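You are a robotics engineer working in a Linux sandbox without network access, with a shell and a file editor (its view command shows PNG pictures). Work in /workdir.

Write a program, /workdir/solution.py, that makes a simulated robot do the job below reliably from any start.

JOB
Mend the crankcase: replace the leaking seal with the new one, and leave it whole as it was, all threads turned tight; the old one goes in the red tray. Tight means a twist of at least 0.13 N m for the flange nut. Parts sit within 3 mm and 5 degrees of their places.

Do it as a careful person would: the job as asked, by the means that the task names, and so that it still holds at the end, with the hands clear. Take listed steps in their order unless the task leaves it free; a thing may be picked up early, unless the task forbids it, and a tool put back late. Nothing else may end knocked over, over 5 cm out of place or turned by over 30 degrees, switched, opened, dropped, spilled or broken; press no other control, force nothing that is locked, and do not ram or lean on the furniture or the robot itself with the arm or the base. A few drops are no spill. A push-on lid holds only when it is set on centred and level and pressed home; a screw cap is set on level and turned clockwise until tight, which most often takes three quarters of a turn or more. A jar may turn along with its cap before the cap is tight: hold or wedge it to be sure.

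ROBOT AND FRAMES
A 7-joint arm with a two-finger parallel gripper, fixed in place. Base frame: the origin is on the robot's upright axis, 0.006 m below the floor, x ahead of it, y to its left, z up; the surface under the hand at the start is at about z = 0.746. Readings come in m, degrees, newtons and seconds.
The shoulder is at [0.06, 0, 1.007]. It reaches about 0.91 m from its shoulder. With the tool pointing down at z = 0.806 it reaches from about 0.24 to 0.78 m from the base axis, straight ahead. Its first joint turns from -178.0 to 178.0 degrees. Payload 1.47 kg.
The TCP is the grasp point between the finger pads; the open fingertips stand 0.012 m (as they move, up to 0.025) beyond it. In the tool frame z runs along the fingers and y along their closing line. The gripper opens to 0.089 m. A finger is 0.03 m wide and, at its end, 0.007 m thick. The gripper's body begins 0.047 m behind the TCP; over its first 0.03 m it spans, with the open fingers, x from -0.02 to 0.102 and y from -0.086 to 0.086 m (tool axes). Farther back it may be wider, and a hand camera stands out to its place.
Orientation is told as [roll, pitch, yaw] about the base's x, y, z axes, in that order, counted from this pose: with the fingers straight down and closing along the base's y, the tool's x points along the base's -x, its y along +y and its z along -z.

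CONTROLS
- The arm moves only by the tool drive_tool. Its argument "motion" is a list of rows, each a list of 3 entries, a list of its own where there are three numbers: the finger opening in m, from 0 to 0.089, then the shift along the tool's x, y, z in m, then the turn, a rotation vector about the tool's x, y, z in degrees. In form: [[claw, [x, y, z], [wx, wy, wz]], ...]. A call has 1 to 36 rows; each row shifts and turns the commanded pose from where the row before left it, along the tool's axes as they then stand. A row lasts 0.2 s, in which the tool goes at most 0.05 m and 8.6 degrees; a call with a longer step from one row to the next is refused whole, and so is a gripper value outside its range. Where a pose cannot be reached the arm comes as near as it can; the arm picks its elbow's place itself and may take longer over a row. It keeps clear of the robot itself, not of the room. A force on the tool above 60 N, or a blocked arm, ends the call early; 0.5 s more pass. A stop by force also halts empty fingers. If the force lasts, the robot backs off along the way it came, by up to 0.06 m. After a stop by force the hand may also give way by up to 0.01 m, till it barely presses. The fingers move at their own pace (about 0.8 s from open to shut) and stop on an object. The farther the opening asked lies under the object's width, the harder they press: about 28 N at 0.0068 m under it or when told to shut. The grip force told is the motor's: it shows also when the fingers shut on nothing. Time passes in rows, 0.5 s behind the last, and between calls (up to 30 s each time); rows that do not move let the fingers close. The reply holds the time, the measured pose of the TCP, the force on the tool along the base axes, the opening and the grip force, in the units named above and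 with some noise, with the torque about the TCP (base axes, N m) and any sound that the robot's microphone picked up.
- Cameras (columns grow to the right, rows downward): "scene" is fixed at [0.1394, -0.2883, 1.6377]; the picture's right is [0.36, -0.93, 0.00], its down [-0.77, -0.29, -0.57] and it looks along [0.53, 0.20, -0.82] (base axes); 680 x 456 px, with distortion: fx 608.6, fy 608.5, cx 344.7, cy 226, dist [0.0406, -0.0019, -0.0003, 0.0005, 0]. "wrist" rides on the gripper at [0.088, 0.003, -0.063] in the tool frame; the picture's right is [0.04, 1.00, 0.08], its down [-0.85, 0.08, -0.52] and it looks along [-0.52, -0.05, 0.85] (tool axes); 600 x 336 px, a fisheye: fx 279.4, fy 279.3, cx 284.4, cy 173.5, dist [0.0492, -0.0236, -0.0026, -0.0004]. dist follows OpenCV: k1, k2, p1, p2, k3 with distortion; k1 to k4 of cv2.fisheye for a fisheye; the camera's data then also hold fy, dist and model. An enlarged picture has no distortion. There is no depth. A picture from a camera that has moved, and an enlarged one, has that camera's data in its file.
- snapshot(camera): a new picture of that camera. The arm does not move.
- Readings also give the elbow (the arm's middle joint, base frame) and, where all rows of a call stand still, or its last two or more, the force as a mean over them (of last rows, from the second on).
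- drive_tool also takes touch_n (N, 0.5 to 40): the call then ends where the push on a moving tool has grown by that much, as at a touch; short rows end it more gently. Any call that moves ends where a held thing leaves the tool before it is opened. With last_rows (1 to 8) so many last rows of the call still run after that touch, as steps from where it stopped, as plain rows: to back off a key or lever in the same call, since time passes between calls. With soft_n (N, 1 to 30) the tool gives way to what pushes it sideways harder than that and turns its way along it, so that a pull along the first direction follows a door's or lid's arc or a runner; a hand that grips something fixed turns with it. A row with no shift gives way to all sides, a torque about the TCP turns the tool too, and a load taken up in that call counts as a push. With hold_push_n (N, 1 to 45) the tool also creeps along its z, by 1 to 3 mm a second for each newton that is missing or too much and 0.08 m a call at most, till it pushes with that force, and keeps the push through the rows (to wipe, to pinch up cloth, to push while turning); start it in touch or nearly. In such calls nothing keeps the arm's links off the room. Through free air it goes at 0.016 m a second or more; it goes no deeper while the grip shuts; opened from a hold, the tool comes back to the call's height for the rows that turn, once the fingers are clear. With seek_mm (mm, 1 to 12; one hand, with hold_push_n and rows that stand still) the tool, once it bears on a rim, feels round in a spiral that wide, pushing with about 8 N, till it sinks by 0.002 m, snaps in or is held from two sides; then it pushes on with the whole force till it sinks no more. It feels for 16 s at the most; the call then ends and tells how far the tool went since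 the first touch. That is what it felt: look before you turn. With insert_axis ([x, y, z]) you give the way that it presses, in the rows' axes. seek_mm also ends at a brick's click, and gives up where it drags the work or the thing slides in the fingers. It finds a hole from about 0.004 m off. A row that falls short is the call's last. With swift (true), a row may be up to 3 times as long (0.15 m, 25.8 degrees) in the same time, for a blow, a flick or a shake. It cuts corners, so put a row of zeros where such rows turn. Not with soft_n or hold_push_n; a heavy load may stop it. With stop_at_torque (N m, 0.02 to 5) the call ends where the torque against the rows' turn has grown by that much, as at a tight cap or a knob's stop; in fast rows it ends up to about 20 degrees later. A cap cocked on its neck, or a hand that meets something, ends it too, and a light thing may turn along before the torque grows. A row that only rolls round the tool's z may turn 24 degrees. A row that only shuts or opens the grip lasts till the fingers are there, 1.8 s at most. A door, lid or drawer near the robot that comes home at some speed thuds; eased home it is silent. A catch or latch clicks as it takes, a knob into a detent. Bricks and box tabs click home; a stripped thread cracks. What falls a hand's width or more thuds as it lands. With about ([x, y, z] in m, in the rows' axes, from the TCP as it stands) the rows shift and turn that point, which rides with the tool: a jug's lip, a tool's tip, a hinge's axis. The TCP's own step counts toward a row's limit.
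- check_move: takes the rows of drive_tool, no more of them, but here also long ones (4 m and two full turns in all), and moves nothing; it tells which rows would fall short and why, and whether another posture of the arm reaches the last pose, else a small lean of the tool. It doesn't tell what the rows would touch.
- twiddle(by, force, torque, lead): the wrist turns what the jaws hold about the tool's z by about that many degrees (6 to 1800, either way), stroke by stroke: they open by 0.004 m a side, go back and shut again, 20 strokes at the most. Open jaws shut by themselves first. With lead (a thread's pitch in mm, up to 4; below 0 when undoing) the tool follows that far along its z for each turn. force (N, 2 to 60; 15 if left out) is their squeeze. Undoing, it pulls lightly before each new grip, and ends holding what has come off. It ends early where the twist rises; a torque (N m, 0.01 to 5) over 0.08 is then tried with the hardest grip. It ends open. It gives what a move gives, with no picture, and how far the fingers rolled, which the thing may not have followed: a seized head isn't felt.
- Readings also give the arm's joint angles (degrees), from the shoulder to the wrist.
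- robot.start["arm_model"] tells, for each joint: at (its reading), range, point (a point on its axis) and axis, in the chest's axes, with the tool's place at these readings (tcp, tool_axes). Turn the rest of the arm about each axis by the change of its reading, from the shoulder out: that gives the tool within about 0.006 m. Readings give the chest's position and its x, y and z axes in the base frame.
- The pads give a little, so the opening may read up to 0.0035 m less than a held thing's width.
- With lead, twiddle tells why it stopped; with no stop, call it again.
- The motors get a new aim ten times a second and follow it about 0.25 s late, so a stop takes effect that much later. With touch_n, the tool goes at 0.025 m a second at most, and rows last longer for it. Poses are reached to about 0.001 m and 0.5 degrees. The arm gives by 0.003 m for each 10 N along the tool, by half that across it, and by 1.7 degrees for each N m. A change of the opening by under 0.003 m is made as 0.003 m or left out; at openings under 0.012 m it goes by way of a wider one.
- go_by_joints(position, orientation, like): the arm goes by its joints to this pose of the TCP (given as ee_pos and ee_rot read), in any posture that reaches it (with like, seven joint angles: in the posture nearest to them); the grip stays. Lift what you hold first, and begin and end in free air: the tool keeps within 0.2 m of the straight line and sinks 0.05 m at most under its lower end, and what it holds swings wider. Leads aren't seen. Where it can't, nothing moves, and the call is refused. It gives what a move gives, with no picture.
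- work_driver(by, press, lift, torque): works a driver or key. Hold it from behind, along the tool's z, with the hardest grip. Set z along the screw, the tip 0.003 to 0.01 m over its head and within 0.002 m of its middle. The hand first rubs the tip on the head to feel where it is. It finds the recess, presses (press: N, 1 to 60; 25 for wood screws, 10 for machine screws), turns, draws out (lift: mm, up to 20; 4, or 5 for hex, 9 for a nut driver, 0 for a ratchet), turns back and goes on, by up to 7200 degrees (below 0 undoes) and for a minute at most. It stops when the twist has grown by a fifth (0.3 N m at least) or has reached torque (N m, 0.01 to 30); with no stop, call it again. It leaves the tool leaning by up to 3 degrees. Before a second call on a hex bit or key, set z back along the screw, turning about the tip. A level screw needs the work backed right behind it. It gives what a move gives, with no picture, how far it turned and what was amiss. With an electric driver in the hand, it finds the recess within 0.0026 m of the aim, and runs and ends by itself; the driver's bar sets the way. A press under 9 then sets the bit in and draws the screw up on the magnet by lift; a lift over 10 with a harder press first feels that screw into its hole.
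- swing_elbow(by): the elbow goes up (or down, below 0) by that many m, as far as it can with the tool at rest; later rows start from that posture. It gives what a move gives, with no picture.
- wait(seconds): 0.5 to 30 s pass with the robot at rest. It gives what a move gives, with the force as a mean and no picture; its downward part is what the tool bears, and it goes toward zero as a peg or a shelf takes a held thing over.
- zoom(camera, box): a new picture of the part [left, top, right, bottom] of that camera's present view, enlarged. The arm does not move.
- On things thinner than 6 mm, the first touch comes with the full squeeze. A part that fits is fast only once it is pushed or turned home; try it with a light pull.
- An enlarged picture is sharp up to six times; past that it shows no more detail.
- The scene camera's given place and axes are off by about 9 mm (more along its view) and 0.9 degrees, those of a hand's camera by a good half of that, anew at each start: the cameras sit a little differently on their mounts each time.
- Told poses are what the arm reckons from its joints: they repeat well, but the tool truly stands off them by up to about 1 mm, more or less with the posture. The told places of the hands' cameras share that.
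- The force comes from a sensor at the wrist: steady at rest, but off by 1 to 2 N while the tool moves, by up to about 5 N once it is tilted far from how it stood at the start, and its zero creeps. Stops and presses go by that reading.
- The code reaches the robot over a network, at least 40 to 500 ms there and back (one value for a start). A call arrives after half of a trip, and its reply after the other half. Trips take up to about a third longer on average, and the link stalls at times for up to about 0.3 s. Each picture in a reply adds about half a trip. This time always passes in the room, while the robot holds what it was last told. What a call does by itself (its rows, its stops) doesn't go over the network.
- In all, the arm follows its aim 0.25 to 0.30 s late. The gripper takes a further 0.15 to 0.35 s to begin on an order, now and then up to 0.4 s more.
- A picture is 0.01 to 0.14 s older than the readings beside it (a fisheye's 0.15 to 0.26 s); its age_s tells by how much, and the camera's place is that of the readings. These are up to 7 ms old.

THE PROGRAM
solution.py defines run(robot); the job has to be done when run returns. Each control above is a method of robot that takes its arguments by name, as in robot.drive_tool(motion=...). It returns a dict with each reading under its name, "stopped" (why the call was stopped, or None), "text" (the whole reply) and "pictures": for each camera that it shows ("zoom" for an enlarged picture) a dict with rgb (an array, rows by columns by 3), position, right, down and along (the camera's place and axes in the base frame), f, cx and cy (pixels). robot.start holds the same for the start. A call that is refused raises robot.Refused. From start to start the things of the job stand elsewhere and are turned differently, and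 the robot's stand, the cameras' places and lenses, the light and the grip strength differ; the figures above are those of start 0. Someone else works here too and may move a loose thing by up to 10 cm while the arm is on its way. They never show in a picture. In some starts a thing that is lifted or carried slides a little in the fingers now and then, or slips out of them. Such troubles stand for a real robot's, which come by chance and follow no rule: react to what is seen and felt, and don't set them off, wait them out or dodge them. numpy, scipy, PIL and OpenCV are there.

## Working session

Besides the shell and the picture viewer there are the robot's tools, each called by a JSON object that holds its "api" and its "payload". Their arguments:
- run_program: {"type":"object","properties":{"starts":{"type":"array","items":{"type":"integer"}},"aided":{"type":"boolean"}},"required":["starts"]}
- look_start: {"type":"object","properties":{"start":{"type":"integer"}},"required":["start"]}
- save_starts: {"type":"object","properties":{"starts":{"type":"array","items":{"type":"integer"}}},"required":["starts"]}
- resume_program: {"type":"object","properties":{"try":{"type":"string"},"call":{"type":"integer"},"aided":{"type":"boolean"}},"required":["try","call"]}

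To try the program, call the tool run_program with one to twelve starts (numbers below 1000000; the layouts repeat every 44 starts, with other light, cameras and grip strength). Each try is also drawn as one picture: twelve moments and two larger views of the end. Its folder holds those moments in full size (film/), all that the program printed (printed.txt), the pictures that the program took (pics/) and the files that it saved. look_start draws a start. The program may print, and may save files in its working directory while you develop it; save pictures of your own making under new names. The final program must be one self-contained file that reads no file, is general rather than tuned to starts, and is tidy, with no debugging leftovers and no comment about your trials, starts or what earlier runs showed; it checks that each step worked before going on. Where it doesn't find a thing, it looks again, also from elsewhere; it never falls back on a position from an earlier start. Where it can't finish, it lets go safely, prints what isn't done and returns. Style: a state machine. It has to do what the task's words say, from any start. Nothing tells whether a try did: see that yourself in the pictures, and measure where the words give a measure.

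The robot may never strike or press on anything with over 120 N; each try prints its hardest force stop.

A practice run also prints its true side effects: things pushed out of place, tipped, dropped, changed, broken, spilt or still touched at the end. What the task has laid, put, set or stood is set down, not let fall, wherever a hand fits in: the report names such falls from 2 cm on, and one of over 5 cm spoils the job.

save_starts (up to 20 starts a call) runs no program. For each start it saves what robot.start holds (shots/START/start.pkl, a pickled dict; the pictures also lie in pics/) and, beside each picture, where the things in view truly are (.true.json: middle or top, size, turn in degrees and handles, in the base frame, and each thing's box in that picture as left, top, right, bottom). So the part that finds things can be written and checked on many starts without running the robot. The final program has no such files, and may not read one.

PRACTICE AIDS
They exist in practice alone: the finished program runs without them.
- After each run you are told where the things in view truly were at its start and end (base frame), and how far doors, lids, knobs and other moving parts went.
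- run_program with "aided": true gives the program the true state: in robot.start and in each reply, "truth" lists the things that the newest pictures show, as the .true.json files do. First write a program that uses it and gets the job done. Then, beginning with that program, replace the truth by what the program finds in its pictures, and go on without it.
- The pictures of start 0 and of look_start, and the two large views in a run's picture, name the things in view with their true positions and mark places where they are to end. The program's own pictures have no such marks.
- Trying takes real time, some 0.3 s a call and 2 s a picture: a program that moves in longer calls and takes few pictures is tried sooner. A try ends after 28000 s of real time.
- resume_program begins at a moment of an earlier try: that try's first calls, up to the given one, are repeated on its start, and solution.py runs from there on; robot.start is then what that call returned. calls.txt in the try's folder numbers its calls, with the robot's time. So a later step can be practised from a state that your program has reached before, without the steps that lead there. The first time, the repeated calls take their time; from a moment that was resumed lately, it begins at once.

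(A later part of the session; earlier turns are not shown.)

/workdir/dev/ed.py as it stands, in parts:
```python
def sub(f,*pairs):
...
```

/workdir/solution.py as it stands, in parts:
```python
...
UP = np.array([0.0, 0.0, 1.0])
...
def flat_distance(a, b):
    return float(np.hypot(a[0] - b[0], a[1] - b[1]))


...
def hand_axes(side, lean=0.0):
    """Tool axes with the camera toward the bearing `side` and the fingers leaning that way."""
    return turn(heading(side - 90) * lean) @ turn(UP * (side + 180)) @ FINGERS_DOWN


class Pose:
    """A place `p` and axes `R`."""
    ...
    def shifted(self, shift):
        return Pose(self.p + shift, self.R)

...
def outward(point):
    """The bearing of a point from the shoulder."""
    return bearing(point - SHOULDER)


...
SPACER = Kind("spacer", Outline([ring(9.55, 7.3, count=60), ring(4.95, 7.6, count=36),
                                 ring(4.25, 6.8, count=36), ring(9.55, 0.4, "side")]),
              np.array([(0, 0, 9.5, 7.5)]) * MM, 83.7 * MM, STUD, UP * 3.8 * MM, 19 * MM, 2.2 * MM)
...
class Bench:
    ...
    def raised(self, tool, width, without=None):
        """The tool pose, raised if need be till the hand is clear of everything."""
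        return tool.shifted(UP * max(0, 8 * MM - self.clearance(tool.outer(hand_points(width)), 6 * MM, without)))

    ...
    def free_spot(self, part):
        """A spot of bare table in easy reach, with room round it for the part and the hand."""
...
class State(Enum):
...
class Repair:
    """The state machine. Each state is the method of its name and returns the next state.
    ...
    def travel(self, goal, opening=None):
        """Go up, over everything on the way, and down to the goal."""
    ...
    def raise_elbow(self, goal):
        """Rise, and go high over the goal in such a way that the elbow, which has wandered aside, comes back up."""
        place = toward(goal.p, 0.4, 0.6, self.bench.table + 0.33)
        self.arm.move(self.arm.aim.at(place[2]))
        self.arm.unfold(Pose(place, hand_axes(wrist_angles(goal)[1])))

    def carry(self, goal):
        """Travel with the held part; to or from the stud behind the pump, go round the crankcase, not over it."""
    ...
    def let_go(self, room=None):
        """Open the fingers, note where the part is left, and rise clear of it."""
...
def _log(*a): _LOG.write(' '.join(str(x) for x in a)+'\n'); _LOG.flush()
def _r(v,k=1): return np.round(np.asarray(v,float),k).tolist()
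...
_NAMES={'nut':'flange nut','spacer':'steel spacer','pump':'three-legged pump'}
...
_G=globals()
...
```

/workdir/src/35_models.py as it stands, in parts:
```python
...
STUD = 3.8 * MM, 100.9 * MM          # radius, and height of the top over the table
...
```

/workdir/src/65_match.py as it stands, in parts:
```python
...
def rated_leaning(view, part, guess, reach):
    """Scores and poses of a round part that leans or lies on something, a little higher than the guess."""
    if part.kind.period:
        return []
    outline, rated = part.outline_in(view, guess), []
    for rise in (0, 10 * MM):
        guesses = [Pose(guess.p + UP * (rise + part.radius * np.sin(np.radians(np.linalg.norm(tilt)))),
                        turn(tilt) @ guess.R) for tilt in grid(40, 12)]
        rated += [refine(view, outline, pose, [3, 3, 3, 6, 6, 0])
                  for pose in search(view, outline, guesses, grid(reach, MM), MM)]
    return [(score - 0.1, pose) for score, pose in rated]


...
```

```bash
cd /workdir && sed -n 330,590p src/80_repair.py
```

```text
        if not seen:
            raise Trouble(f"the {part.name} was not seen between the fingers")
        part.pose, part.hold = seen, view.tool.inverse() @ seen
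        if part.on_post() and part.fast and self.goal is not State.FIT:
            part.seat = upright(seen.p, seen.yaw if part.kind is PUMP else part.seat.yaw)
        if part.kind is OLD_SEAL:
            self.bench.new_seal.seat = part.seat
        part.fast = part.laid = False
        return State.UNSCREW if part.kind is NUT and part.on_post() else State.LIFT

    def stroke_end(self, nut, way_round):
        """The camera's bearing at the end of a stroke: clockwise for 1, the other way for -1."""
        most = WRIST_RANGE - STROKE / 2
        middle = wrap(nut.side - outward(nut.seat.p))
        middle += np.clip(np.clip(middle, -most, most) - middle, -15, 15)
        return outward(nut.seat.p) + middle - way_round * STROKE / 2

    def unscrew(self):
        """Undo the nut by strokes that keep the hand off the pump, till a light pull lifts it."""
        arm, nut = self.arm, self.part
        flats, lead = arm.width, STROKE_LEAD * nut.scale
        arm.roll(wrist_angles(arm.aim)[1] - self.stroke_end(nut, -1), 10)
        length = max([SHORTEST_THREAD] + [other.thread - 2 * lead for other in self.bench.nuts if not other.on_post()])
        count = max(1, int((length - nut.thread) / lead))
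        for _ in range(14):
            arm.strokes(-STROKE, nut.opening, [lead] * count)
            turning = arm.aim
            nut.thread += count * lead
            if arm.width > flats + 0.7 * MM:
                self.let_go()
                return State.LOCATE
            if not arm.feel(turning.shifted(UP * 5 * MM), 5) and self.holding():
                return State.LIFT
            arm.move(turning)
            count = 2
        raise Trouble("the nut does not come off")

    def lift(self):
        arm, part = self.arm, self.part
        if part.on_post():
            rise = part.post_top + 6 * MM - (arm.aim @ part.hold).p[2]
            if arm.feel(arm.aim.shifted(UP * rise), 40 if part.kind.post is SHAFT else 12, 5 * MM):
                raise Trouble(f"the {part.name} does not come off")
        else:
            arm.move(arm.aim.shifted(UP * 0.012))
        awry = self.goal is State.FIT and (abs(part.slant) > 2 or part.pose.tilt > 3)
        return State.PARK if awry or part.kind.tipping else self.goal

    # ------------------------------------------------------------ putting it down

    def resting(self, axes, spot):
        """The tool pose with these axes at which the held part, or else a finger, rests on the spot."""
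        part, tool = self.part, Pose(STILL, axes)
        surface = (tool @ part.hold).outer(part.surface())
        lowest = min(surface[:, 2].min(), tool.outer(hand_points(part.width))[:, 2].min())
        return tool.shifted(spot - at_height((tool @ part.hold).p, lowest))

    def set_down(self, spot, leans=(0,), turns=range(0, 360, 15)):
        """Carry the held part to the spot and lower it, at one of these leans and turns, till it touches."""
        arm, part = self.arm, self.part
        for _ in range(3):
            level = [turn(UP * yaw) @ part.hold.R.T for yaw in turns]
            side = wrist_angles(arm.aim)[1]
            tool = self.bench.roomiest(
                [(lean / 8 + abs(wrap(bearing(axes[:, 0]) - side)) / 150,
                  self.resting(turn(heading(bearing(axes[:, 0]) - 90) * lean) @ axes, spot))
                 for axes in level for lean in leans], part)
            self.carry(tool.shifted(UP * 0.018))
            if self.look_in_hand() < 2.5 * MM:
                break
        if not arm.feel(tool.shifted(-UP * 0.012), 9 if part.kind is PUMP else 3.5):
            raise Trouble(f"nothing was felt under the {part.name}")
        if arm.pose.p[2] - tool.p[2] > 5 * MM:
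            self.bench.bare[np.linalg.norm((PLAN - spot)[..., :2], axis=-1) < part.radius] = False
            raise Trouble(f"the {part.name} did not come down level with its spot")

    def park(self):
        """Set the part down on a free spot; tip a fallen one over, or else lay it so that it can be tipped."""
        part, spot = self.part, self.bench.free_spot(self.part)
        if not part.kind.tipping:
            self.set_down(spot)
        elif part.slant < part.kind.tipping[0] + 6 and part.hold.R[0, 0] > 0:
            self.set_down(spot, leans=part.kind.tipping[1:])
        else:
            self.set_down(spot, turns=[outward(spot) - 100, outward(spot) + 100])
        self.let_go()
        part.lie_as(part.proper)
        return State.LOCATE

    def discard(self):
        arm, bench, part = self.arm, self.bench, self.part
        places = [bench.tray.p] if bench.tray else []
        for place, side in [(place, side) for place in places + [bench.case.p] for side in (-70, 0, 70)]:
            self.travel(Pose(toward(place, 0.3, 0.68, bench.table + 0.2), hand_axes(outward(place) + side)))
            if self.note_tray(self.eyes.wide()):
                break
        else:
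            raise Trouble("the red tray was not found")
        self.set_down(bench.tray.p + UP * TRAY_FLOOR, (0, 8, 16, 24, 32))
        self.let_go(8 * MM)
        part.laid = True
        return State.LOCATE

    def fit(self):
        """Lower the held part over its post, feeling round for the way in if it lands on the tip."""
        arm, part = self.arm, self.part
        seat = upright(part.seat.p, self.stroke_end(part, -1)) if part.kind is NUT else part.seat
        self.carry(seat.at(part.post_top + 5 * MM) @ part.hold.inverse())
        over, arm.heard = arm.aim.p[2], ""
        for offset in [STILL, STILL] + [heading(part.side + angle) * 1.2 * MM for angle in (180, 0, 90, 270)]:
            self.look_in_hand()
            if (arm.pose @ part.hold).tilt > 4 and self.visited.count(State.FIT) < 4:
                break
            tool = seat.shifted(offset) @ part.hold.inverse()
            arm.align(tool.at(arm.aim.p[2]))
            if self.lower(tool):
                part.fast = part.kind not in (NUT, NEW_SEAL)
                self.let_go()
                part.pose = upright(seat.p, part.pose.yaw).at(seat.p[2] if part.fast else part.pose.p[2])
                return State.LOCATE
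            if arm.feel(arm.aim.at(min(over, arm.aim.p[2] + 0.015)), 25, 5 * MM):
                break
        arm.feel(arm.aim.at(over + 2 * MM), 25, 5 * MM)
        raise Trouble(f"the {part.name} does not go on")

    def lower(self, tool):
        """Go down till the part touches; returns whether it has reached its seat, or a nut has caught its thread."""
        arm, part = self.arm, self.part
        force, nearly = {NUT: 3.5, PUMP: 11, SHIELD: 11}.get(part.kind, 8), tool.p[2] + 5 * MM
        if part.kind.soft:
            arm.wiggle(tool.at(max(nearly, arm.aim.p[2] - 0.02)))
        arm.feel(tool.shifted(-UP * (force * 0.6 + 2) * MM), force, 2.5 * MM)
        if part.kind is not NUT:
            if arm.pose.p[2] > nearly and not part.kind.soft:
                arm.seek()
            return arm.pose.p[2] < nearly
        arm.roll(STROKE)
        turned = arm.aim
        caught = arm.feel(turned.shifted(UP * 4 * MM), 3.5)
        if caught:
            arm.move(turned)
        return caught

    # ------------------------------------------------------------ making it fast

    def press(self):
        """Push the seal straight down with a fingertip on either side of the shaft, harder till it snaps home."""
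        arm, seal = self.arm, self.part
        opening = 2 * SHAFT[0] * seal.scale + 4 * MM
        home = Pose(seal.seat.p + UP * (seal.height + tip_reach(opening)), hand_axes(outward(seal.seat.p)))
        self.travel(self.above(home, seal), opening)
        idle = arm.force
        arm.feel(home.shifted(-UP * 6 * MM), 5, 5 * MM)
        touch = arm.aim
        for _ in range(20):
            push = arm.force - idle
            if push[2] > HARDEST_PUSH or (push[2] > 10 and "snap" in arm.heard):
                break
            deeper = arm.aim.shifted(at_height(push * 0.2 * MM, -3 * MM))
            arm.follow([deeper, deeper])
        arm.claw = opening + 8 * MM
        arm.move(touch, self.above(touch, seal))
        if "snap" not in arm.heard and (touch.p[2] > home.p[2] + 2.5 * MM or self.visited.count(State.PRESS) < 3):
            raise Trouble("the new seal does not snap home")
        seal.pose, seal.fast = seal.seat, True
        return State.LOCATE

    def screw(self):
        """Run the nut down by quick strokes, feel for its seat by slow ones, and tighten it by small turns."""
        arm, nut = self.arm, self.part
        slack, lead, end = arm.twist, STROKE_LEAD * nut.scale, self.stroke_end(nut, 1)
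        self.close_on(nut)
        rise = nut.pose.p[2] - nut.seat.p[2]
        lowest, flats = arm.aim.p[2] - rise, arm.width
        seated = arm.roll(wrist_angles(arm.aim)[1] - end, 5, stop_at_torque=0.06)
        if not seated:
            seated = arm.strokes(STROKE, nut.opening, [-lead] * (int(min(rise, nut.thread) / lead) - 6))
        nut.thread = 0.0
        for _ in range(18):
            nut.pose = nut.seat.shifted(UP * (arm.aim.p[2] - lowest))
            if arm.width > flats + 0.7 * MM:
                self.let_go()
                return State.LOCATE
            while seated or arm.twist - slack > 0.05:
                if self.tighten(slack, end):
                    self.let_go()
                    nut.pose, nut.fast = nut.seat, True
                    return State.LOCATE
                seated = arm.roll(max(0, wrist_angles(arm.aim)[1] - end), 5, stop_at_torque=0.06)
            arm.grip(nut.opening)
            arm.move(arm.aim.at(max(lowest, arm.aim.p[2] - lead)))
            arm.roll(-STROKE)
            slack = arm.twist
            arm.grip(nut.width - nut.squeeze)
            seated = arm.roll(STROKE, 5, stop_at_torque=0.06)
        raise Trouble("the nut does not get tight")

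    def tighten(self, slack, end):
        """Turn on by small steps while the twist grows; returns False if the nut turns freely after all."""
        arm, twists = self.arm, [self.arm.twist - slack]
        while twists[-1] < TIGHTEN_TO and wrist_angles(arm.aim)[1] > end - 18:
            arm.roll(2)
            twists.append(arm.twist - slack)
            if max(twists) < 0.04:
                return False
            if twists[-1] < max(twists) - 0.03:
                break
        if max(twists) < (WELL_TIGHT if len(self.troubles) < 3 else TIGHT):
            raise Trouble("the fingers slipped round the nut before it was tight")
        print(f"A nut is tightened with {max(twists):.2f} N m.")
        return True

    # ------------------------------------------------------------ trouble, and the end

    def recover(self):
        """Put down or let go of what is in the hand, and take the step up again."""
        if len(self.troubles) > MOST_TROUBLES:
            return State.GIVE_UP
        print(f"Trying again: {self.troubles[-1]}.")
        if not self.part:
            self.arm.move(self.arm.aim.at(TABLE_GUESS + 0.32))
            return State.FIND_CRANKCASE
        lost = self.part.hold and not self.holding()
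        if self.holding():
            held = self.arm.pose @ self.part.hold
            if not self.part.on_post(held):
                return State.PARK
            self.arm.feel(self.arm.aim.shifted(UP * (self.part.seat.p - held.p)[2]), 5)
        self.let_go()
        return State.SEARCH if lost else State.LOCATE

    def give_up(self):
        arm, part = self.arm, self.part
        tasks = {State.PARK: "take off the {}", State.DISCARD: "put the {} in the red tray", State.FIT: "fit the {}"}
        left = [tasks[goal].format(part.name) for part, goal in [(part, self.goal)] + self.plan if part]
        print(f"Stopped: {self.troubles[-1]}. Not done: {', '.join(left) or 'the whole job'}.")
        if self.holding():
            arm.feel(arm.aim.at(self.bench.table), 9, 5 * MM)
        if part:
            self.let_go()
        return State.WITHDRAW

    def withdraw(self):
        arm = self.arm
        if self.bench:
            place = toward(self.bench.case.p, 0.37, 0.37, self.bench.table + 0.32)
            self.travel(Pose(place, hand_axes(outward(place))), WIDEST)
        else:
            arm.move(arm.aim.at(TABLE_GUESS + 0.32))
        return State.DONE


def run(robot):
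    Repair(robot).run()
```

```bash
cd /workdir && cat dev/t_false.py dev/inject_early.py dev/inject_nut.py dev/build.py dev/wrap.py; cat dev/t_lying.py
```

```text
"""scores of wrong kinds on close views of other parts / empty places"""
from lying import *
import random
random.seed(int(sys.argv[1]))
_b=off.best; last=[0]
def b(rated,*a):
    rated=list(rated); last[0]=max([r[0] for r in rated],default=0); return _b(rated,*a)
off.best=b
runs=[d.split('/')[-1] for d in glob.glob('/workdir/runs/029_*')+glob.glob('/workdir/runs/033_*')]
names={'nut':NUT,'spacer':SPACER,'splash shield':SHIELD,'new seal':NEW_SEAL,'pump':PUMP}
pairs=[('nut',SPACER)]*4+[('spacer',NUT),('spacer',NEW_SEAL),('nut',NEW_SEAL),('splash shield',NEW_SEAL),('splash shield',NEW_SEAL),('new seal',SHIELD),('new seal',SPACER),('new seal',SPACER),('splash shield',SPACER),('splash shield',SPACER),('spacer',SHIELD)]
for name,kind in pairs:
    r=random.choice(runs)
    L=[(n,l) for n,k,s,l in looks(r,name,('match',)) if s>0.85]
    random.shuffle(L)
    for n,l in L:
        g=np.array(eval(re.search(r'guess (\[.*?\])',l).group(1)))/1e3; j=job(r,n)
        if j.bench and g[2]<j.bench.table+0.003 and j.state.name=='LOCATE': break
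    v=vw(r,n,j); part=Part(kind,j.bench.case,j.bench.scale)
    p=match_lying(v,part,upright(g),0.015)
    print(r[-3:],n,'shows',name,'as',kind.name,'%.2f'%last[0],p and (part.shapes.index(part.kind),round(p.tilt)),flush=True)
k=0
for r in random.sample(runs,len(runs)):
    for name in ('nut','spacer','splash shield','new seal'):
        for n,_,s,l in looks(r,name,('match',)):
            if s<0.2 and k<6:
                k+=1; g=np.array(eval(re.search(r'guess (\[.*?\])',l).group(1)))/1e3; j=job(r,n); v=vw(r,n,j)
                kind=random.choice([SPACER,SHIELD,NEW_SEAL]); part=Part(kind,j.bench.case,j.bench.scale)
                p=match_lying(v,part,upright(g),0.015); print(r[-3:],n,'empty as',kind.name,'%.2f'%last[0],flush=True)
import random
_G['_drops']={}
_drive=Arm.drive
def _where(job,part):
    found=[]
    for cam in ('scene','wrist'):
        job.robot.snapshot(camera=cam); found+=[t for t in _RB.truth if t['name']==_NAMES.get(part.name,part.name)]
    return found[0] if found else None
_G['_where']=_where
def drive(s,rows,_drive=_drive,job=job,random=random,**stops):
    part=job.part; key=id(part)
    if part and part.hold and part.proper in WHICH and job.state.name in('PARK','FIT','DISCARD') and len(rows)>12 and not stops and key not in _drops and (part.proper is not NEW_SEAL or job.state.name=='FIT'):
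        B=job.bench; p=s.aim; ds=[]
        for r in rows:
            p=p@Pose(r[1],turn(r[2])); ds.append(flat_distance((p@part.hold).p,B.case.p))
        want=random.uniform(*SPAN); k=int(np.argmin(abs(np.array(ds)-want))); _drops[key]=1
        k=max(0,k-1); wide=min(WIDEST,part.width+0.012)
        _drive(s,rows[:k]+[[wide,*r[1:]] for r in rows[k:k+3]]); s.claw=wide; s.aim=s.pose
        part.pose=upright(B.ground((s.pose@part.hold).p),part.pose.yaw); part.hold=None
        s.move(s.aim.at(B.table+0.3)); t=_where(job,part)
        _log('DROP',part.name,job.goal.name,'at',round(ds[k+1]*1e3),'to',t and (_r(B.case.inner(t['centre'])*1e3,0),'tilt',t['tilt'],_r((np.array(t['foot_top_z'])-B.table)*1e3,0)))
        raise Trouble('injected drop')
    return _drive(s,rows,**stops)
Arm.drive=drive
import random
_G['_tips']={}
_park=Repair.park
def park(s,_park=_park,random=random):
    part=s.part
    if part.proper is NUT and not part.kind.fallen and _tips.setdefault(id(part),int(part is not s.bench.nuts[0] and random.random()<0.7))<1:
        _tips[id(part)]+=1
        spot=s.bench.free_spot(part); lean=random.choice([62,66,70]); h=random.choice([0.025,0.03,0.045])
        s.carry(Pose(spot+UP*0.2,hand_axes(outward(spot))))
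        tool=Pose(spot,hand_axes(outward(spot)+random.choice([-100,100]),lean))
        tool=s.bench.raised(tool.shifted(UP*h-tool.R@part.hold.p),0.022)
        s.travel(tool); s.let_go()
        s.robot.snapshot(camera='wrist'); _log('DROP',lean,h,[(t['centre'],t['tilt']) for t in _RB.truth if t['name']=='flange nut' and flat_distance(t['centre'],spot)<0.1])
        s.raise_elbow(s.arm.aim)
        return State.LOCATE
    return _park(s)
Repair.park=park
"""build.py final | build.py dev [until-expr] [run call] [patch-code]"""
import sys,glob,pickle,base64
src=''.join(open(f).read() for f in sorted(glob.glob('/workdir/src/*.py')))
if sys.argv[1]=='dev':
    a=sys.argv[2:]+['']*4
    src+=open('/workdir/dev/wrap.py').read()
    res=base64.b64encode(pickle.load(open(f'/workdir/runs/{a[1]}/states.pkl','rb'))[int(a[2])]).decode() if a[1] else ''
    src+=f'\n_UNTIL=lambda job: {a[0] or False}\n_RESUME={res!r}\n_RESUME_CALL={a[2] or 0}\ndef _PATCH(job):\n    exec({a[3]!r},_G,dict(job=job))\n'
open('/workdir/solution.py','w').write(src); compile(src,'solution.py','exec')


# ================= dev wrapper (not part of the final program)
import pickle as _pk, zlib as _zl, io as _io, json as _js, base64 as _b64, time as _tm, traceback as _tb, os as _os
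_LOG=open('log.txt','w')
def _log(*a): _LOG.write(' '.join(str(x) for x in a)+'\n'); _LOG.flush()
def _r(v,k=1): return np.round(np.asarray(v,float),k).tolist()
class _Robot:
    def __init__(s,r,n): s._r=r; s.start=r.start; s.Refused=r.Refused; s.n=n; s.truth=[]; s.clock=0
    def __getattr__(s,name):
        def call(**kw):
            s.n+=1
            try: rep=getattr(s._r,name)(**kw)
            except s.Refused as e: _log('  #%d'%s.n,name,'REFUSED',e); raise
            if 'ee_pos' in rep:
                s.clock=rep['clock']
                _log('  #%d'%s.n,'t%.0f'%rep['clock'],name[:5],len(kw.get('motion',[])),{k[:5]:v for k,v in kw.items() if k not in('motion','position','orientation','like')} or '',_r(np.array(rep['ee_pos'])*1e3),rep['ee_rot'],'F',rep['contact_force'],'T',rep['ft_torque'][2],'w',round(rep['width']*1e3,1),rep['gripper_force'],'j',_r(rep['joint angles'][2::2],0),('STOP '+rep['stopped'][:110]) if rep['stopped'] else '',('HEARD '+str(rep['heard'])) if rep.get('heard') else '')
            else:
                s.truth=rep.get('truth') or []
                for p in rep['pictures'].values(): p['call']=s.n
                _log('  #%d'%s.n,name,kw.get('camera'))
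            return rep
        return call
_NAMES={'nut':'flange nut','spacer':'steel spacer','pump':'three-legged pump'}
def _true(part,pose):
    ts=[t for t in _RB.truth if t['name']==_NAMES.get(part.name,part.name)]
    if not ts or pose is None: return ''
    t=min(ts,key=lambda t:flat_distance(t['centre'],pose.p))
    return 'true %s foot %s tilt %s yaw %s'%(_r(np.array(t['centre'][:2])*1e3,0),t['foot_top_z'][0],t['tilt'],t['yaw'])
_be=best; _last=[0]
def best(rated,*a):
    rated=list(rated); _last[0]=sorted((round(float(r[0]),2) for r in rated),reverse=True)[:1]; return _be(rated,*a)
_ma=match_anywhere
def match_anywhere(view,part,*a):
    t=_tm.time(); r=sorted(_ma(view,part,*a),key=lambda r:-r[0])
    _log('    anywhere',part.name,[(round(float(s),2),_r(p.p*1e3,0)) for s,p in r[:3]],_true(part,r[0][1] if r else part.pose),'(%.1fs)'%(_tm.time()-t)); return r
_mp=match_on_post
def match_on_post(view,part):
    p=_mp(view,part); _log('    on_post',part.name,_last[0],p and _r((p.p-part.seat.p)*1e3),_true(part,part.seat)); return p
_m=match
def match(view,part,guess,reach,*a,**k):
    t=_tm.time(); p=_m(view,part,guess,reach,*a,**k)
    _log('    match',part.name,'score',_last[0],'guess',_r(guess.p*1e3),'->',p and (_r(p.p*1e3),round(p.yaw,1),round(p.tilt)),_true(part,p or guess),'(%.1fs)'%(_tm.time()-t)); return p
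_ml=match_lying
def match_lying(view,part,guess,reach,*a):
    t=_tm.time(); p=_ml(view,part,guess,reach,*a)
    _log('    match',part.name,'score',_last[0],'guess',_r(guess.p*1e3),'->',p and (_r(p.p*1e3),round(p.yaw,1),round(p.tilt)),'' if part.kind is part.proper else 'SIDE' if part.kind.period==360 else 'DOWN',_true(part,p or guess),'(%.1fs)'%(_tm.time()-t)); return p
_mh=match_held
def match_held(view,part):
    t=_tm.time(); hold=part.hold; p=_mh(view,part)
    _log('    held',part.name,'score',_last[0],'d',p and (_r((p.outer(part.outline.points)-hold.outer(part.outline.points)).mean(0)*1e3,2),_r(turn_vector(p.R@hold.R.T))),p and _r((view.tool@p).p*1e3),_true(part,view.tool@hold),'(%.1fs)'%(_tm.time()-t)); return p
_ls=least_squares
def least_squares(f,x,**k):
    r=_ls(f,x,**k)
    if len(x)==10: _log('    BA',_r(r.x,2),'res',_r(np.linalg.norm(r.fun[:-10].reshape(-1,3),axis=1)*0.2,2),'sd',_r(np.sqrt(np.diag(np.linalg.pinv(r.jac.T@r.jac))),2))
    return r
_G=globals()
class _P(_pk.Pickler):
    def persistent_id(s,o):
        if isinstance(o,_Robot): return '_RB'
        if isinstance(o,State): return 'State.'+o.name
        if isinstance(o,Kind) and o not in FALLEN: return [f'FALLEN[{k}][{FALLEN[v].index(o)}]' for k,v in _G.items() if isinstance(v,Kind) and o in FALLEN.get(v,())][0]
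        if isinstance(o,Kind): return [k for k,v in _G.items() if v is o][0]
        if isinstance(o,type) and _G.get(o.__name__) is o and o.__name__ in ('Pose','Outline','Part','Bench','Arm','Eyes','Repair','View','Tray'): return o.__name__
class _U(_pk.Unpickler):
    def persistent_load(s,k): return eval(k,_G)
def _refresh(job):
    B=job.bench
    if not B: return
    N=Bench(B.case,B.scale)
    for o,n in zip(B.parts,N.parts):
        keep={k:v for k,v in vars(o).items() if k in('pose','hold','fast','seat','thread','laid')}; kind=o.kind
        vars(o).update({**vars(n),**keep}); o.lie_as(kind)
    for k,v in vars(N).items(): vars(B).setdefault(k,v)
    vars(job).setdefault('visited',[])
def run(robot):
    global _RB
    _RB=_Robot(robot,_RESUME_CALL); _os.makedirs('st',exist_ok=True)
    job=_U(_io.BytesIO(_zl.decompress(_b64.b64decode(_RESUME)))).load() if _RESUME else Repair(_RB)
    job.eyes.lens=dict(job.eyes.lens,rgb=np.zeros_like(job.eyes.lens['rgb']))
    t0=_tm.time(); states={}; nt=0
    try:
        _refresh(job); _PATCH(job)
        while job.state is not State.DONE:
            b=_io.BytesIO(); _P(b).dump(job); states.setdefault(_RB.n,_zl.compress(b.getvalue()))
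            _log('STATE',job.state.name,job.part and job.part.name,job.goal and job.goal.name,'call',_RB.n,'t',_RB.clock,'real %.0f'%(_tm.time()-t0))
            if _UNTIL(job): break
            s=job.state; k=len(job.troubles); job.state=job.step()
            if len(job.troubles)>k:
                _log('TROUBLE',job.troubles[-1]); nt+=1
                if nt<4: print('trouble',_RB.n,s.name,job.troubles[-1][:80])
            if s is State.MEASURE and job.bench:
                d=job.eyes; _log('  mount',_r((d.mount.p-d.told_mount.p)*1e3,2),_r(turn_vector(d.mount.R@d.told_mount.R.T),2),'case',_r(job.bench.case.p*1e3),round(job.bench.case.yaw,2),'scale',round(job.bench.scale,4))
            if s is State.SURVEY:
                B=job.bench; _log('  survey',[(p and (_r(B.case.inner(p.p)*1e3,0),round(wrap(p.yaw-B.case.yaw)))) for p in (B.leaflet,B.tray,B.new_seal.pose)])
    except Exception:
        _log(_tb.format_exc()); print(_tb.format_exc()[-300:])
    import resource; _log('MEM',resource.getrusage(0).ru_maxrss//1024)
    _pk.dump(states,open('states.pkl','wb'))
from lying import *
import time
_b=off.best; last=[0]
def b(rated,*a):
    rated=list(rated); last[0]=max([r[0] for r in rated],default=0); return _b(rated,*a)
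off.best=b
ims=[];lb=[]
items=[x for p in ('028_*','035_*') for x in lying(p) if x[2] not in('pump','nut')]
items+=[('030_start106',230,'splash shield',dict(centre=[.427,.201,.75],tilt=168),False),('030_start113',271,'splash shield',dict(centre=[.561,.072,.765],tilt=164),False)]
for r,n,name,t,first in items:
    if first!=(sys.argv[1]=='far'): continue
    j=job(r,n); v=vw(r,n,j); B=j.bench; part=part_of(j,name); part=Part(part.kind if not hasattr(part,'proper') else part.proper,B.case,B.scale)
    g=upright(B.ground(np.array(t['centre'])+[.004,-.003,0])); t0=time.time()
    p=match_lying(v,part,g,0.015); k=part.shapes.index(part.kind)
    c=p and p.outer(UP*part.height/2)
    print(r[-3:],n,name[:5],'true',t['tilt'],'score %.2f'%last[0],p and ('USD'[k],round([p.tilt,90,180-p.tilt][k]),np.round((c-t['centre'])*1e3).astype(int).tolist()),'%.0fs'%(time.time()-t0))
    ims.append(draw(v,[(part.outline,p or g)],1,200 if first else 420)); lb.append(f'{r[-3:]} {n}')
sheet(ims,'/workdir/view/m.png',8,1 if sys.argv[1]=='far' else 0.42,lb)
```

```bash
cd /workdir && cat dev/ed.py && python3 - <<'E'
import sys; sys.path.insert(0,'dev')
from ed import sub
sub('65_match.py','''    """Scores and poses of a round part that leans or lies on something, a little higher than the guess."""
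    if part.kind.period:
''','''    """Scores and poses of a large round part that leans or lies on something, a little higher than the guess."""
    if part.kind.period or part.kind.post is STUD:
''')
E
cd dev && python3 build.py final && timeout 560 python3 t_false.py 5
```

```text
def sub(f,*pairs):
    p='/workdir/src/'+f; s=open(p).read()
    for a,b in zip(pairs[::2],pairs[1::2]):
        if isinstance(a,tuple):
            i=s.index(a[0]); j=s.index(a[1],i+1) if a[1] else len(s); s=s[:i]+b+s[j:]
        else:
            assert s.count(a)==1,(f,s.count(a),a); s=s.replace(a,b)
    open(p,'w').write(s)
121 202 shows nut as spacer 0.43 None
115 204 shows nut as spacer 0.30 None
t74 391 shows nut as spacer 0.25 None
119 169 shows nut as spacer 0.46 None
118 198 shows spacer as nut 0.45 None
t82 327 shows spacer as new seal 0.22 None
t92 525 shows nut as new seal 0.41 None
114 230 shows splash shield as new seal 0.44 None
119 330 shows splash shield as new seal 0.40 None
123 262 shows new seal as splash shield 0.49 None
114 271 shows new seal as spacer 0.00 None
114 271 shows new seal as spacer 0.00 None
121 311 shows splash shield as spacer 0.36 None
119 330 shows splash shield as spacer 0.35 None
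115 405 shows spacer as splash shield 0.28 None
t82 323 empty as new seal 0.12
119 92 empty as splash shield 0.11
119 481 empty as splash shield 0.21
120 92 empty as splash shield 0.12
120 333 empty as new seal 0.03
t95 367 empty as new seal 0.21
```

```bash
cd /workdir && cat > dev/inject_flip.py <<'E'
import random
_G['_tips']={}
_lift=Repair.lift
def lift(s,_lift=_lift,random=random):
    nxt=_lift(s); part=s.part
    if part.proper in WHICH and not part.kind.tipping and id(part) not in _tips and (part.proper is not SPACER or part is s.bench.spacers[1]):
        _tips[id(part)]=1
        spot=s.bench.free_spot(part); lean=random.choice([85,90,100,105]); h=part.radius+random.choice([0.003,0.01])
        s.carry(Pose(spot+UP*0.2,hand_axes(outward(spot))))
        tool=Pose(spot,hand_axes(outward(spot)+random.choice([-100,100]),lean))
        tool=s.bench.raised(tool.shifted(UP*h-tool.R@part.hold.p),part.opening)
        s.travel(tool); s.let_go()
        s.raise_elbow(s.arm.aim)
        found=[]
        for cam in ('scene','wrist'):
            s.robot.snapshot(camera=cam); found+=[t for t in _RB.truth if t['name']==_NAMES.get(part.name,part.name) and flat_distance(t['centre'],spot)<0.2]
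        _log('DROP',part.name,lean,[(_r(np.array(t['centre'])-spot,3),t['tilt']) for t in found[:1]])
        return State.LOCATE
    return nxt
Repair.lift=lift
E
python3 dev/build.py dev "len(job.troubles)>5" "" "" "_G['WHICH']=(SHIELD,OLD_SEAL,NEW_SEAL);_G['SPAN']=(0.02,0.17)
$(cat dev/inject_early.py)"; cat dev/story.py dev/sum.py; tail -3 solution.py | cut -c1-200
```

```text
"""story.py batch [maxchars]: state letters with the true tilt / seen lie at each look"""
import sys,glob,re
for run in sorted(glob.glob(f'/workdir/runs/{sys.argv[1]}*')):
    out=[];n=0
    for l in open(run+'/log.txt'):
        if m:=re.match(r'  #(\d+)',l): n=int(m[1])
        if n<60: continue
        if l.startswith('STATE'):
            s=l.split()[1]; out.append({'NEXT_STEP':'\n  N','GRIP':f' G{n}','SEARCH':f' S{n}','LIFT':'','UNSCREW':''}.get(s,' '+s[0]))
        if 'go_by' in l: out.append('^')
        if l.startswith('DROP'): out.append('!')
        if l.startswith('TROUBLE'): out.append('<'+l[8:30].strip()+'>')
        if m:=re.match(r'    (match|held) .* score \[(.*?)\].*?(SIDE|DOWN|None)? *(?:true .* tilt (\d+).*)?\(\S+s\)$',l): out.append(f"({m[2][1:]}{(m[3] or 'U')[0]}{m[4]})")
    print(run.split('/')[-1],''.join(out)[:int(sys.argv[2]) if len(sys.argv)>2 else 900])
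"""sum.py 022 : one block per start: troubles, low scores, slides, tighten torques, calibration errors"""
import sys,glob,re
for run in sorted(glob.glob(f'/workdir/runs/{sys.argv[1]}*')):
    L=open(run+'/log.txt').read().split('\n'); n=0; out=[]; low={}; tq=[]; st=''; tab=''; states=0
    for l in L:
        if m:=re.match(r'  #(\d+)',l): n=int(m.group(1))
        if l.startswith('STATE'):
            st=l.split(' call')[0][6:]; states+=1
            if st.startswith('SCREW'): tq.append(0)
            if st.startswith('SEARCH'): out.append(f'#{n} {st}')
        if st.startswith('SCREW') and (m:=re.search(r' T (\S+) ',l)): tq[-1]=max(tq[-1],float(m.group(1)))
        if l.startswith('TROUBLE'): out.append(f'#{n} [{st}] {l[8:110]}')
        if 'Traceback' in l: out.append('TRACEBACK')
        if (m:=re.search(r'HEARD (.*)',l)) and m.group(1).strip() not in('pop','snap'): out.append(f'#{n} heard {m.group(1)}')
        if m:=re.match(r'    (match|held) (.*) score \[(.*?)\]',l):
            s=float(m.group(3)); k=m.group(1)[0]+':'+m.group(2).split()[-1]
            if s<low.get(k,(0.68,))[0]: low[k]=(s,n)
            if m.group(1)=='held' and (d:=re.search(r'd \((\[.*?\]), (\[.*?\])',l)) and max(map(abs,eval(d.group(1))))>(2 if st=='PARK nut PARK' else 0.8): out.append(f'#{n} slid {st} {d.group(1)} {d.group(2)}')
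        if l.startswith('  mount'): mount=l
    sn=''.join(w[0] for w in re.findall(r'HEARD (pop|snap)','\n'.join(L)))
    print(run.split('/')[-1],f'calls {n} states {states} end [{st}] T {tq} {sn} low',' '.join(f'{k}={s}@{c}' for k,(s,c) in low.items()))
    for o in out[:int(sys.argv[2]) if len(sys.argv)>2 else 8]: print('     ',o)
_RESUME_CALL=0
def _PATCH(job):
    exec("_G['WHICH']=(SHIELD,OLD_SEAL,NEW_SEAL);_G['SPAN']=(0.02,0.17)\nimport random\n_G['_drops']={}\n_drive=Arm.drive\ndef _where(job,part):\n    found=[]\n    for cam in ('scene','wrist'):\n     
```

{"api": "run_program", "payload": {"starts": [148,149,150,151,152,153,154,155], "aided": true}}

```text
start 148: the program ran to its end; ended at 1210 s after 286 calls; force stops 0; side effects: none; picture: runs/036_start148/film.png
truly, at the start (base frame, m): splash shield middle [0.617, 0.104, 0.809], turned -79.0 degrees; three-legged pump middle [0.638, 0.108, 0.854], turned -79.0 degrees; steel spacer middle [0.702, 0.121, 0.817], turned -79.0 degrees; steel spacer middle [0.56, 0.169, 0.817], turned -79.0 degrees; steel spacer middle [0.589, 0.021, 0.817], turned -79.0 degrees; new seal middle [0.471, 0.053, 0.738], turned -115.0 degrees; flange nut middle [0.702, 0.121, 0.826], turned -79.0 degrees; flange nut middle [0.56, 0.169, 0.826], turned -79.0 degrees; flange nut middle [0.589, 0.021, 0.826], turned -79.0 degrees; red tray top [0.653, 0.321, 0.736], turned -100.0 degrees
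truly, at the end (base frame, m): splash shield middle [0.561, 0.167, 0.794], turned -110.0 degrees; three-legged pump middle [0.548, -0.17, 0.782], turned -75.0 degrees; steel spacer middle [0.402, 0.095, 0.735], turned -75.0 degrees; steel spacer middle [0.39, 0.161, 0.735], turned -90.0 degrees; steel spacer middle [0.4, 0.02, 0.735], turned -75.0 degrees; new seal middle [0.471, 0.053, 0.738], turned -115.0 degrees; flange nut middle [0.459, 0.127, 0.737], turned -157.0 degrees; flange nut middle [0.447, 0.187, 0.737], turned -175.0 degrees; flange nut middle [0.447, -0.02, 0.737], turned -157.0 degrees; leaking seal middle [0.617, 0.104, 0.811], turned -79.0 degrees; red tray top [0.653, 0.321, 0.736], turned -100.0 degrees; peg board middle [0.465, 0.342, 0.738], turned -65.0 degrees
trouble 210 PARK injected drop
Trying again: injected drop.
trouble 283 SEARCH the splash shield was not found where the hand can take it
Stopped: the splash shield was not found where the hand can take it. Not done: take off the splash shield, put the leaking seal in the red tray, fit the new seal, fit the splash shield, fit the pump, fit the spacer, fit the spacer, fit the spacer, fit the nut, fit the nut, fit the nut.

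start 149: the program ran to its end; ended at 1121 s after 277 calls; force stops 0; side effects: sc shield on the floor; picture: runs/036_start149/film.png
truly, at the start (base frame, m): splash shield middle [0.647, -0.179, 0.824], turned -94.0 degrees; three-legged pump middle [0.67, -0.181, 0.871], turned -94.0 degrees; steel spacer middle [0.737, -0.185, 0.832], turned -94.0 degrees; steel spacer middle [0.607, -0.098, 0.832], turned -94.0 degrees; steel spacer middle [0.597, -0.254, 0.832], turned -94.0 degrees; new seal middle [0.464, -0.228, 0.75], turned 142.0 degrees; flange nut middle [0.737, -0.185, 0.842], turned -94.0 degrees; flange nut middle [0.607, -0.098, 0.842], turned -94.0 degrees; flange nut middle [0.597, -0.254, 0.842], turned -94.0 degrees; red tray top [0.748, 0.089, 0.747], turned -110.0 degrees
truly, at the end (base frame, m): three-legged pump middle [0.461, -0.43, 0.796], turned -90.0 degrees; steel spacer middle [0.404, -0.089, 0.747], turned -105.0 degrees; steel spacer middle [0.423, -0.027, 0.747], turned -107.0 degrees; steel spacer middle [0.384, -0.212, 0.747], turned -86.0 degrees; new seal middle [0.464, -0.228, 0.75], turned 142.0 degrees; flange nut middle [0.464, -0.109, 0.748], turned 113.0 degrees; flange nut middle [0.483, -0.05, 0.748], turned 170.0 degrees; flange nut middle [0.422, -0.16, 0.748], turned -172.0 degrees; leaking seal middle [0.647, -0.179, 0.826], turned -94.0 degrees; red tray top [0.748, 0.089, 0.747], turned -110.0 degrees; peg board middle [0.593, 0.083, 0.75], turned -99.0 degrees
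trouble 212 PARK injected drop
Trying again: injected drop.
trouble 274 SEARCH the splash shield was not found where the hand can take it
Stopped: the splash shield was not found where the hand can take it. Not done: take off the splash shield, put the leaking seal in the red tray, fit the new seal, fit the splash shield, fit the pump, fit the spacer, fit the spacer, fit the spacer, fit the nut, fit the nut, fit the nut.

start 150: the program ran to its end; ended at 1376 s after 313 calls; force stops 0; side effects: none; picture: runs/036_start150/film.png
truly, at the start (base frame, m): splash shield middle [0.641, -0.019, 0.813], turned -82.0 degrees; three-legged pump middle [0.663, -0.016, 0.859], turned -82.0 degrees; steel spacer middle [0.729, -0.006, 0.822], turned -82.0 degrees; steel spacer middle [0.586, 0.052, 0.822], turned -82.0 degrees; steel spacer middle [0.607, -0.102, 0.822], turned -82.0 degrees; new seal middle [0.764, -0.225, 0.74], turned 148.0 degrees; flange nut middle [0.729, -0.006, 0.831], turned -82.0 degrees; flange nut middle [0.586, 0.052, 0.831], turned -82.0 degrees; flange nut middle [0.607, -0.102, 0.831], turned -82.0 degrees; red tray top [0.681, 0.276, 0.737], turned -64.0 degrees; peg board middle [0.495, 0.217, 0.74], turned -76.0 degrees
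truly, at the end (base frame, m): splash shield middle [0.483, -0.139, 0.745], turned -83.0 degrees; three-legged pump middle [0.553, -0.293, 0.786], turned -75.0 degrees; steel spacer middle [0.419, 0.016, 0.737], turned -90.0 degrees; steel spacer middle [0.419, 0.085, 0.737], turned -90.0 degrees; steel spacer middle [0.417, -0.049, 0.737], turned -74.0 degrees; new seal middle [0.764, -0.225, 0.74], turned 148.0 degrees; flange nut middle [0.479, -0.005, 0.739], turned -25.0 degrees; flange nut middle [0.477, 0.058, 0.739], turned 6.0 degrees; flange nut middle [0.473, -0.077, 0.739], turned 17.0 degrees; leaking seal middle [0.641, -0.014, 0.87], turned -70.0 degrees; red tray top [0.681, 0.276, 0.737], turned -64.0 degrees; peg board middle [0.495, 0.217, 0.74], turned -76.0 degrees
trouble 222 PARK injected drop
Trying again: injected drop.
trouble 243 DISCARD injected drop
Trying again: injected drop.
trouble 310 SEARCH the leaking seal was not found where the hand can take it
Stopped: the leaking seal was not found where the hand can take it. Not done: put the leaking seal in the red tray, fit the new seal, fit the splash shield, fit the pump, fit the spacer, fit the spacer, fit the spacer, fit the nut, fit the nut, fit the nut.

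start 151: the program ran to its end; ended at 1598 s after 346 calls; force stops 0; side effects: none; picture: runs/036_start151/film.png
truly, at the start (base frame, m): splash shield middle [0.406, -0.434, 0.832], turned -127.0 degrees; three-legged pump middle [0.424, -0.448, 0.879], turned -127.0 degrees; steel spacer middle [0.479, -0.489, 0.84], turned -127.0 degrees; steel spacer middle [0.417, -0.343, 0.84], turned -127.0 degrees; steel spacer middle [0.322, -0.47, 0.84], turned -127.0 degrees; new seal middle [0.258, -0.404, 0.757], turned -25.0 degrees; flange nut middle [0.479, -0.489, 0.849], turned -127.0 degrees; flange nut middle [0.417, -0.343, 0.849], turned -127.0 degrees; flange nut middle [0.322, -0.47, 0.849], turned -127.0 degrees; red tray top [0.613, -0.27, 0.754], turned -121.0 degrees
truly, at the end (base frame, m): splash shield middle [0.28, -0.431, 0.787], turned -50.0 degrees; three-legged pump middle [0.165, -0.585, 0.803], turned -120.0 degrees; steel spacer middle [0.391, -0.196, 0.754], turned -120.0 degrees; steel spacer middle [0.287, -0.242, 0.754], turned -135.0 degrees; steel spacer middle [0.196, -0.344, 0.754], turned -120.0 degrees; new seal middle [0.258, -0.404, 0.757], turned -25.0 degrees; flange nut middle [0.315, -0.299, 0.755], turned -134.0 degrees; flange nut middle [0.351, -0.249, 0.755], turned -161.0 degrees; flange nut middle [0.257, -0.326, 0.755], turned -152.0 degrees; leaking seal middle [0.406, -0.434, 0.833], turned -127.0 degrees; red tray top [0.613, -0.27, 0.754], turned -121.0 degrees
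trouble 216 PARK injected drop
Trying again: injected drop.
trouble 317 SEARCH the arm did not get there (out of reach)
Trying again: the arm did not get there (out of reach).
trouble 320 LOCATE the arm did not get there (stopped in row 8: the arm was blocked (arm near the r
Trying again: the arm did not get there (stopped in row 8: the arm was blocked (arm near the robot's body); the commanded pose is now the measured one).
Trying again: the arm did not get there (out of reach).
Trying again: the arm did not get there (out of reach).

start 152: the program ran to its end; ended at 1209 s after 298 calls; force stops 0; side effects: sc worn was dropped, not set down; picture: runs/036_start152/film.png
truly, at the start (base frame, m): splash shield middle [0.612, -0.21, 0.82], turned -97.0 degrees; three-legged pump middle [0.634, -0.213, 0.868], turned -97.0 degrees; steel spacer middle [0.703, -0.222, 0.829], turned -97.0 degrees; steel spacer middle [0.576, -0.126, 0.829], turned -97.0 degrees; steel spacer middle [0.556, -0.284, 0.829], turned -97.0 degrees; new seal middle [0.646, -0.444, 0.745], turned 124.0 degrees; flange nut middle [0.703, -0.222, 0.838], turned -97.0 degrees; flange nut middle [0.576, -0.126, 0.838], turned -97.0 degrees; flange nut middle [0.556, -0.284, 0.838], turned -97.0 degrees; red tray top [0.721, 0.022, 0.742], turned -103.0 degrees
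truly, at the end (base frame, m): splash shield middle [0.292, -0.336, 0.75], turned -108.0 degrees; three-legged pump middle [0.435, -0.455, 0.792], turned -90.0 degrees; steel spacer middle [0.405, -0.097, 0.742], turned -105.0 degrees; steel spacer middle [0.418, -0.033, 0.742], turned -105.0 degrees; steel spacer middle [0.364, -0.208, 0.742], turned -90.0 degrees; new seal middle [0.646, -0.444, 0.745], turned 124.0 degrees; flange nut middle [0.455, -0.137, 0.743], turned 135.0 degrees; flange nut middle [0.465, -0.074, 0.743], turned 162.0 degrees; flange nut middle [0.427, -0.209, 0.743], turned -176.0 degrees; leaking seal middle [0.661, -0.163, 0.812], turned 92.0 degrees; red tray top [0.721, 0.022, 0.742], turned -103.0 degrees; peg board middle [0.566, 0.023, 0.745], turned -105.0 degrees
trouble 212 PARK injected drop
Trying again: injected drop.
trouble 240 DISCARD injected drop
Trying again: injected drop.
trouble 295 SEARCH the leaking seal was not found where the hand can take it
Stopped: the leaking seal was not found where the hand can take it. Not done: put the leaking seal in the red tray, fit the new seal, fit the splash shield, fit the pump, fit the spacer, fit the spacer, fit the spacer, fit the nut, fit the nut, fit the nut.

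start 153: the program ran to its end; ended at 1112 s after 271 calls; force stops 0; side effects: sc shield on the floor; picture: runs/036_start153/film.png
truly, at the start (base frame, m): splash shield middle [0.598, -0.203, 0.82], turned -101.0 degrees; three-legged pump middle [0.62, -0.208, 0.867], turned -101.0 degrees; steel spacer middle [0.686, -0.221, 0.829], turned -101.0 degrees; steel spacer middle [0.569, -0.118, 0.829], turned -101.0 degrees; steel spacer middle [0.539, -0.271, 0.829], turned -101.0 degrees; new seal middle [0.707, -0.339, 0.747], turned 99.0 degrees; flange nut middle [0.686, -0.221, 0.838], turned -101.0 degrees; flange nut middle [0.569, -0.118, 0.838], turned -101.0 degrees; flange nut middle [0.539, -0.271, 0.838], turned -101.0 degrees; red tray top [0.713, 0.006, 0.744], turned -104.0 degrees
truly, at the end (base frame, m): splash shield middle [0.296, 0.566, 0.012], turned 51.0 degrees; three-legged pump middle [0.419, -0.431, 0.792], turned -89.0 degrees; steel spacer middle [0.396, -0.124, 0.744], turned -105.0 degrees; steel spacer middle [0.408, -0.056, 0.744], turned -105.0 degrees; steel spacer middle [0.369, -0.233, 0.744], turned -89.0 degrees; new seal middle [0.707, -0.339, 0.747], turned 99.0 degrees; flange nut middle [0.457, -0.139, 0.745], turned -97.0 degrees; flange nut middle [0.468, -0.071, 0.745], turned -145.0 degrees; flange nut middle [0.427, -0.206, 0.745], turned -124.0 degrees; leaking seal middle [0.598, -0.203, 0.822], turned -101.0 degrees; red tray top [0.713, 0.006, 0.744], turned -104.0 degrees; peg board middle [0.559, 0.038, 0.747], turned -119.0 degrees
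trouble 216 PARK injected drop
Trying again: injected drop.
trouble 268 SEARCH the splash shield was not found where the hand can take it
Stopped: the splash shield was not found where the hand can take it. Not done: take off the splash shield, put the leaking seal in the red tray, fit the new seal, fit the splash shield, fit the pump, fit the spacer, fit the spacer, fit the spacer, fit the nut, fit the nut, fit the nut.

start 154: the program ran to its end; ended at 1389 s after 320 calls; force stops 0; side effects: sc worn was dropped, not set down; picture: runs/036_start154/film.png
truly, at the start (base frame, m): splash shield middle [0.548, -0.289, 0.832], turned -104.0 degrees; three-legged pump middle [0.57, -0.294, 0.879], turned -104.0 degrees; steel spacer middle [0.637, -0.31, 0.84], turned -104.0 degrees; steel spacer middle [0.522, -0.201, 0.84], turned -104.0 degrees; steel spacer middle [0.485, -0.355, 0.84], turned -104.0 degrees; new seal middle [0.599, -0.521, 0.757], turned 136.0 degrees; flange nut middle [0.637, -0.31, 0.85], turned -104.0 degrees; flange nut middle [0.522, -0.201, 0.85], turned -104.0 degrees; flange nut middle [0.485, -0.355, 0.85], turned -104.0 degrees; red tray top [0.669, -0.064, 0.754], turned -99.0 degrees
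truly, at the end (base frame, m): splash shield middle [0.303, -0.311, 0.762], turned -133.0 degrees; three-legged pump middle [0.374, -0.517, 0.803], turned -90.0 degrees; steel spacer middle [0.36, -0.161, 0.754], turned -105.0 degrees; steel spacer middle [0.405, -0.074, 0.754], turned -105.0 degrees; steel spacer middle [0.324, -0.252, 0.754], turned -89.0 degrees; new seal middle [0.599, -0.521, 0.757], turned 136.0 degrees; flange nut middle [0.412, -0.198, 0.755], turned -115.0 degrees; flange nut middle [0.427, -0.135, 0.755], turned -145.0 degrees; flange nut middle [0.385, -0.27, 0.755], turned -130.0 degrees; leaking seal middle [0.633, -0.511, 0.771], turned -122.0 degrees; red tray top [0.669, -0.062, 0.754], turned -99.0 degrees; leaflet middle [0.858, -0.084, 0.885], turned -101.0 degrees; red tray middle [0.669, -0.062, 0.761], turned -99.0 degrees; peg board middle [0.532, -0.008, 0.757], turned -107.0 degrees
trouble 213 PARK injected drop
Trying again: injected drop.
trouble 251 DISCARD injected drop
Trying again: injected drop.
trouble 312 SEARCH the leaking seal or its place is out of reach
Trying again: the leaking seal or its place is out of reach.
Trying again: the leaking seal or its place is out of reach.
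Trying again: the leaking seal or its place is out of reach.
Trying again: the leaking seal or its place is out of reach.

start 155: the program ran to its end; ended at 1521 s after 375 calls; force stops 0; side effects: none; picture: runs/036_start155/film.png
truly, at the start (base frame, m): splash shield middle [0.616, -0.114, 0.824], turned -93.0 degrees; three-legged pump middle [0.637, -0.115, 0.869], turned -93.0 degrees; steel spacer middle [0.702, -0.118, 0.832], turned -93.0 degrees; steel spacer middle [0.576, -0.037, 0.832], turned -93.0 degrees; steel spacer middle [0.569, -0.188, 0.832], turned -93.0 degrees; new seal middle [0.675, -0.244, 0.753], turned -28.0 degrees; flange nut middle [0.702, -0.118, 0.841], turned -93.0 degrees; flange nut middle [0.576, -0.037, 0.841], turned -93.0 degrees; flange nut middle [0.569, -0.188, 0.841], turned -93.0 degrees; red tray top [0.697, 0.083, 0.75], turned -93.0 degrees
truly, at the end (base frame, m): splash shield middle [0.352, -0.218, 0.758], turned -132.0 degrees; three-legged pump middle [0.455, -0.363, 0.797], turned -90.0 degrees; steel spacer middle [0.412, -0.05, 0.75], turned -90.0 degrees; steel spacer middle [0.414, 0.018, 0.75], turned -105.0 degrees; steel spacer middle [0.399, -0.116, 0.75], turned -89.0 degrees; new seal middle [0.675, -0.244, 0.753], turned -28.0 degrees; flange nut middle [0.467, -0.077, 0.751], turned -28.0 degrees; flange nut middle [0.468, -0.014, 0.751], turned -71.0 degrees; flange nut middle [0.454, -0.146, 0.751], turned -59.0 degrees; leaking seal middle [0.62, -0.111, 0.878], turned -86.0 degrees; red tray top [0.697, 0.083, 0.75], turned -93.0 degrees; peg board middle [0.548, 0.1, 0.753], turned -85.0 degrees; red tray middle [0.697, 0.083, 0.757], turned -93.0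 degrees
trouble 219 PARK injected drop
Trying again: injected drop.
trouble 300 DISCARD injected drop
Trying again: injected drop.
trouble 372 SEARCH the leaking seal was not found where the hand can take it
Stopped: the leaking seal was not found where the hand can take it. Not done: put the leaking seal in the red tray, fit the new seal, fit the splash shield, fit the pump, fit the spacer, fit the spacer, fit the spacer, fit the nut, fit the nut, fit the nut.
```

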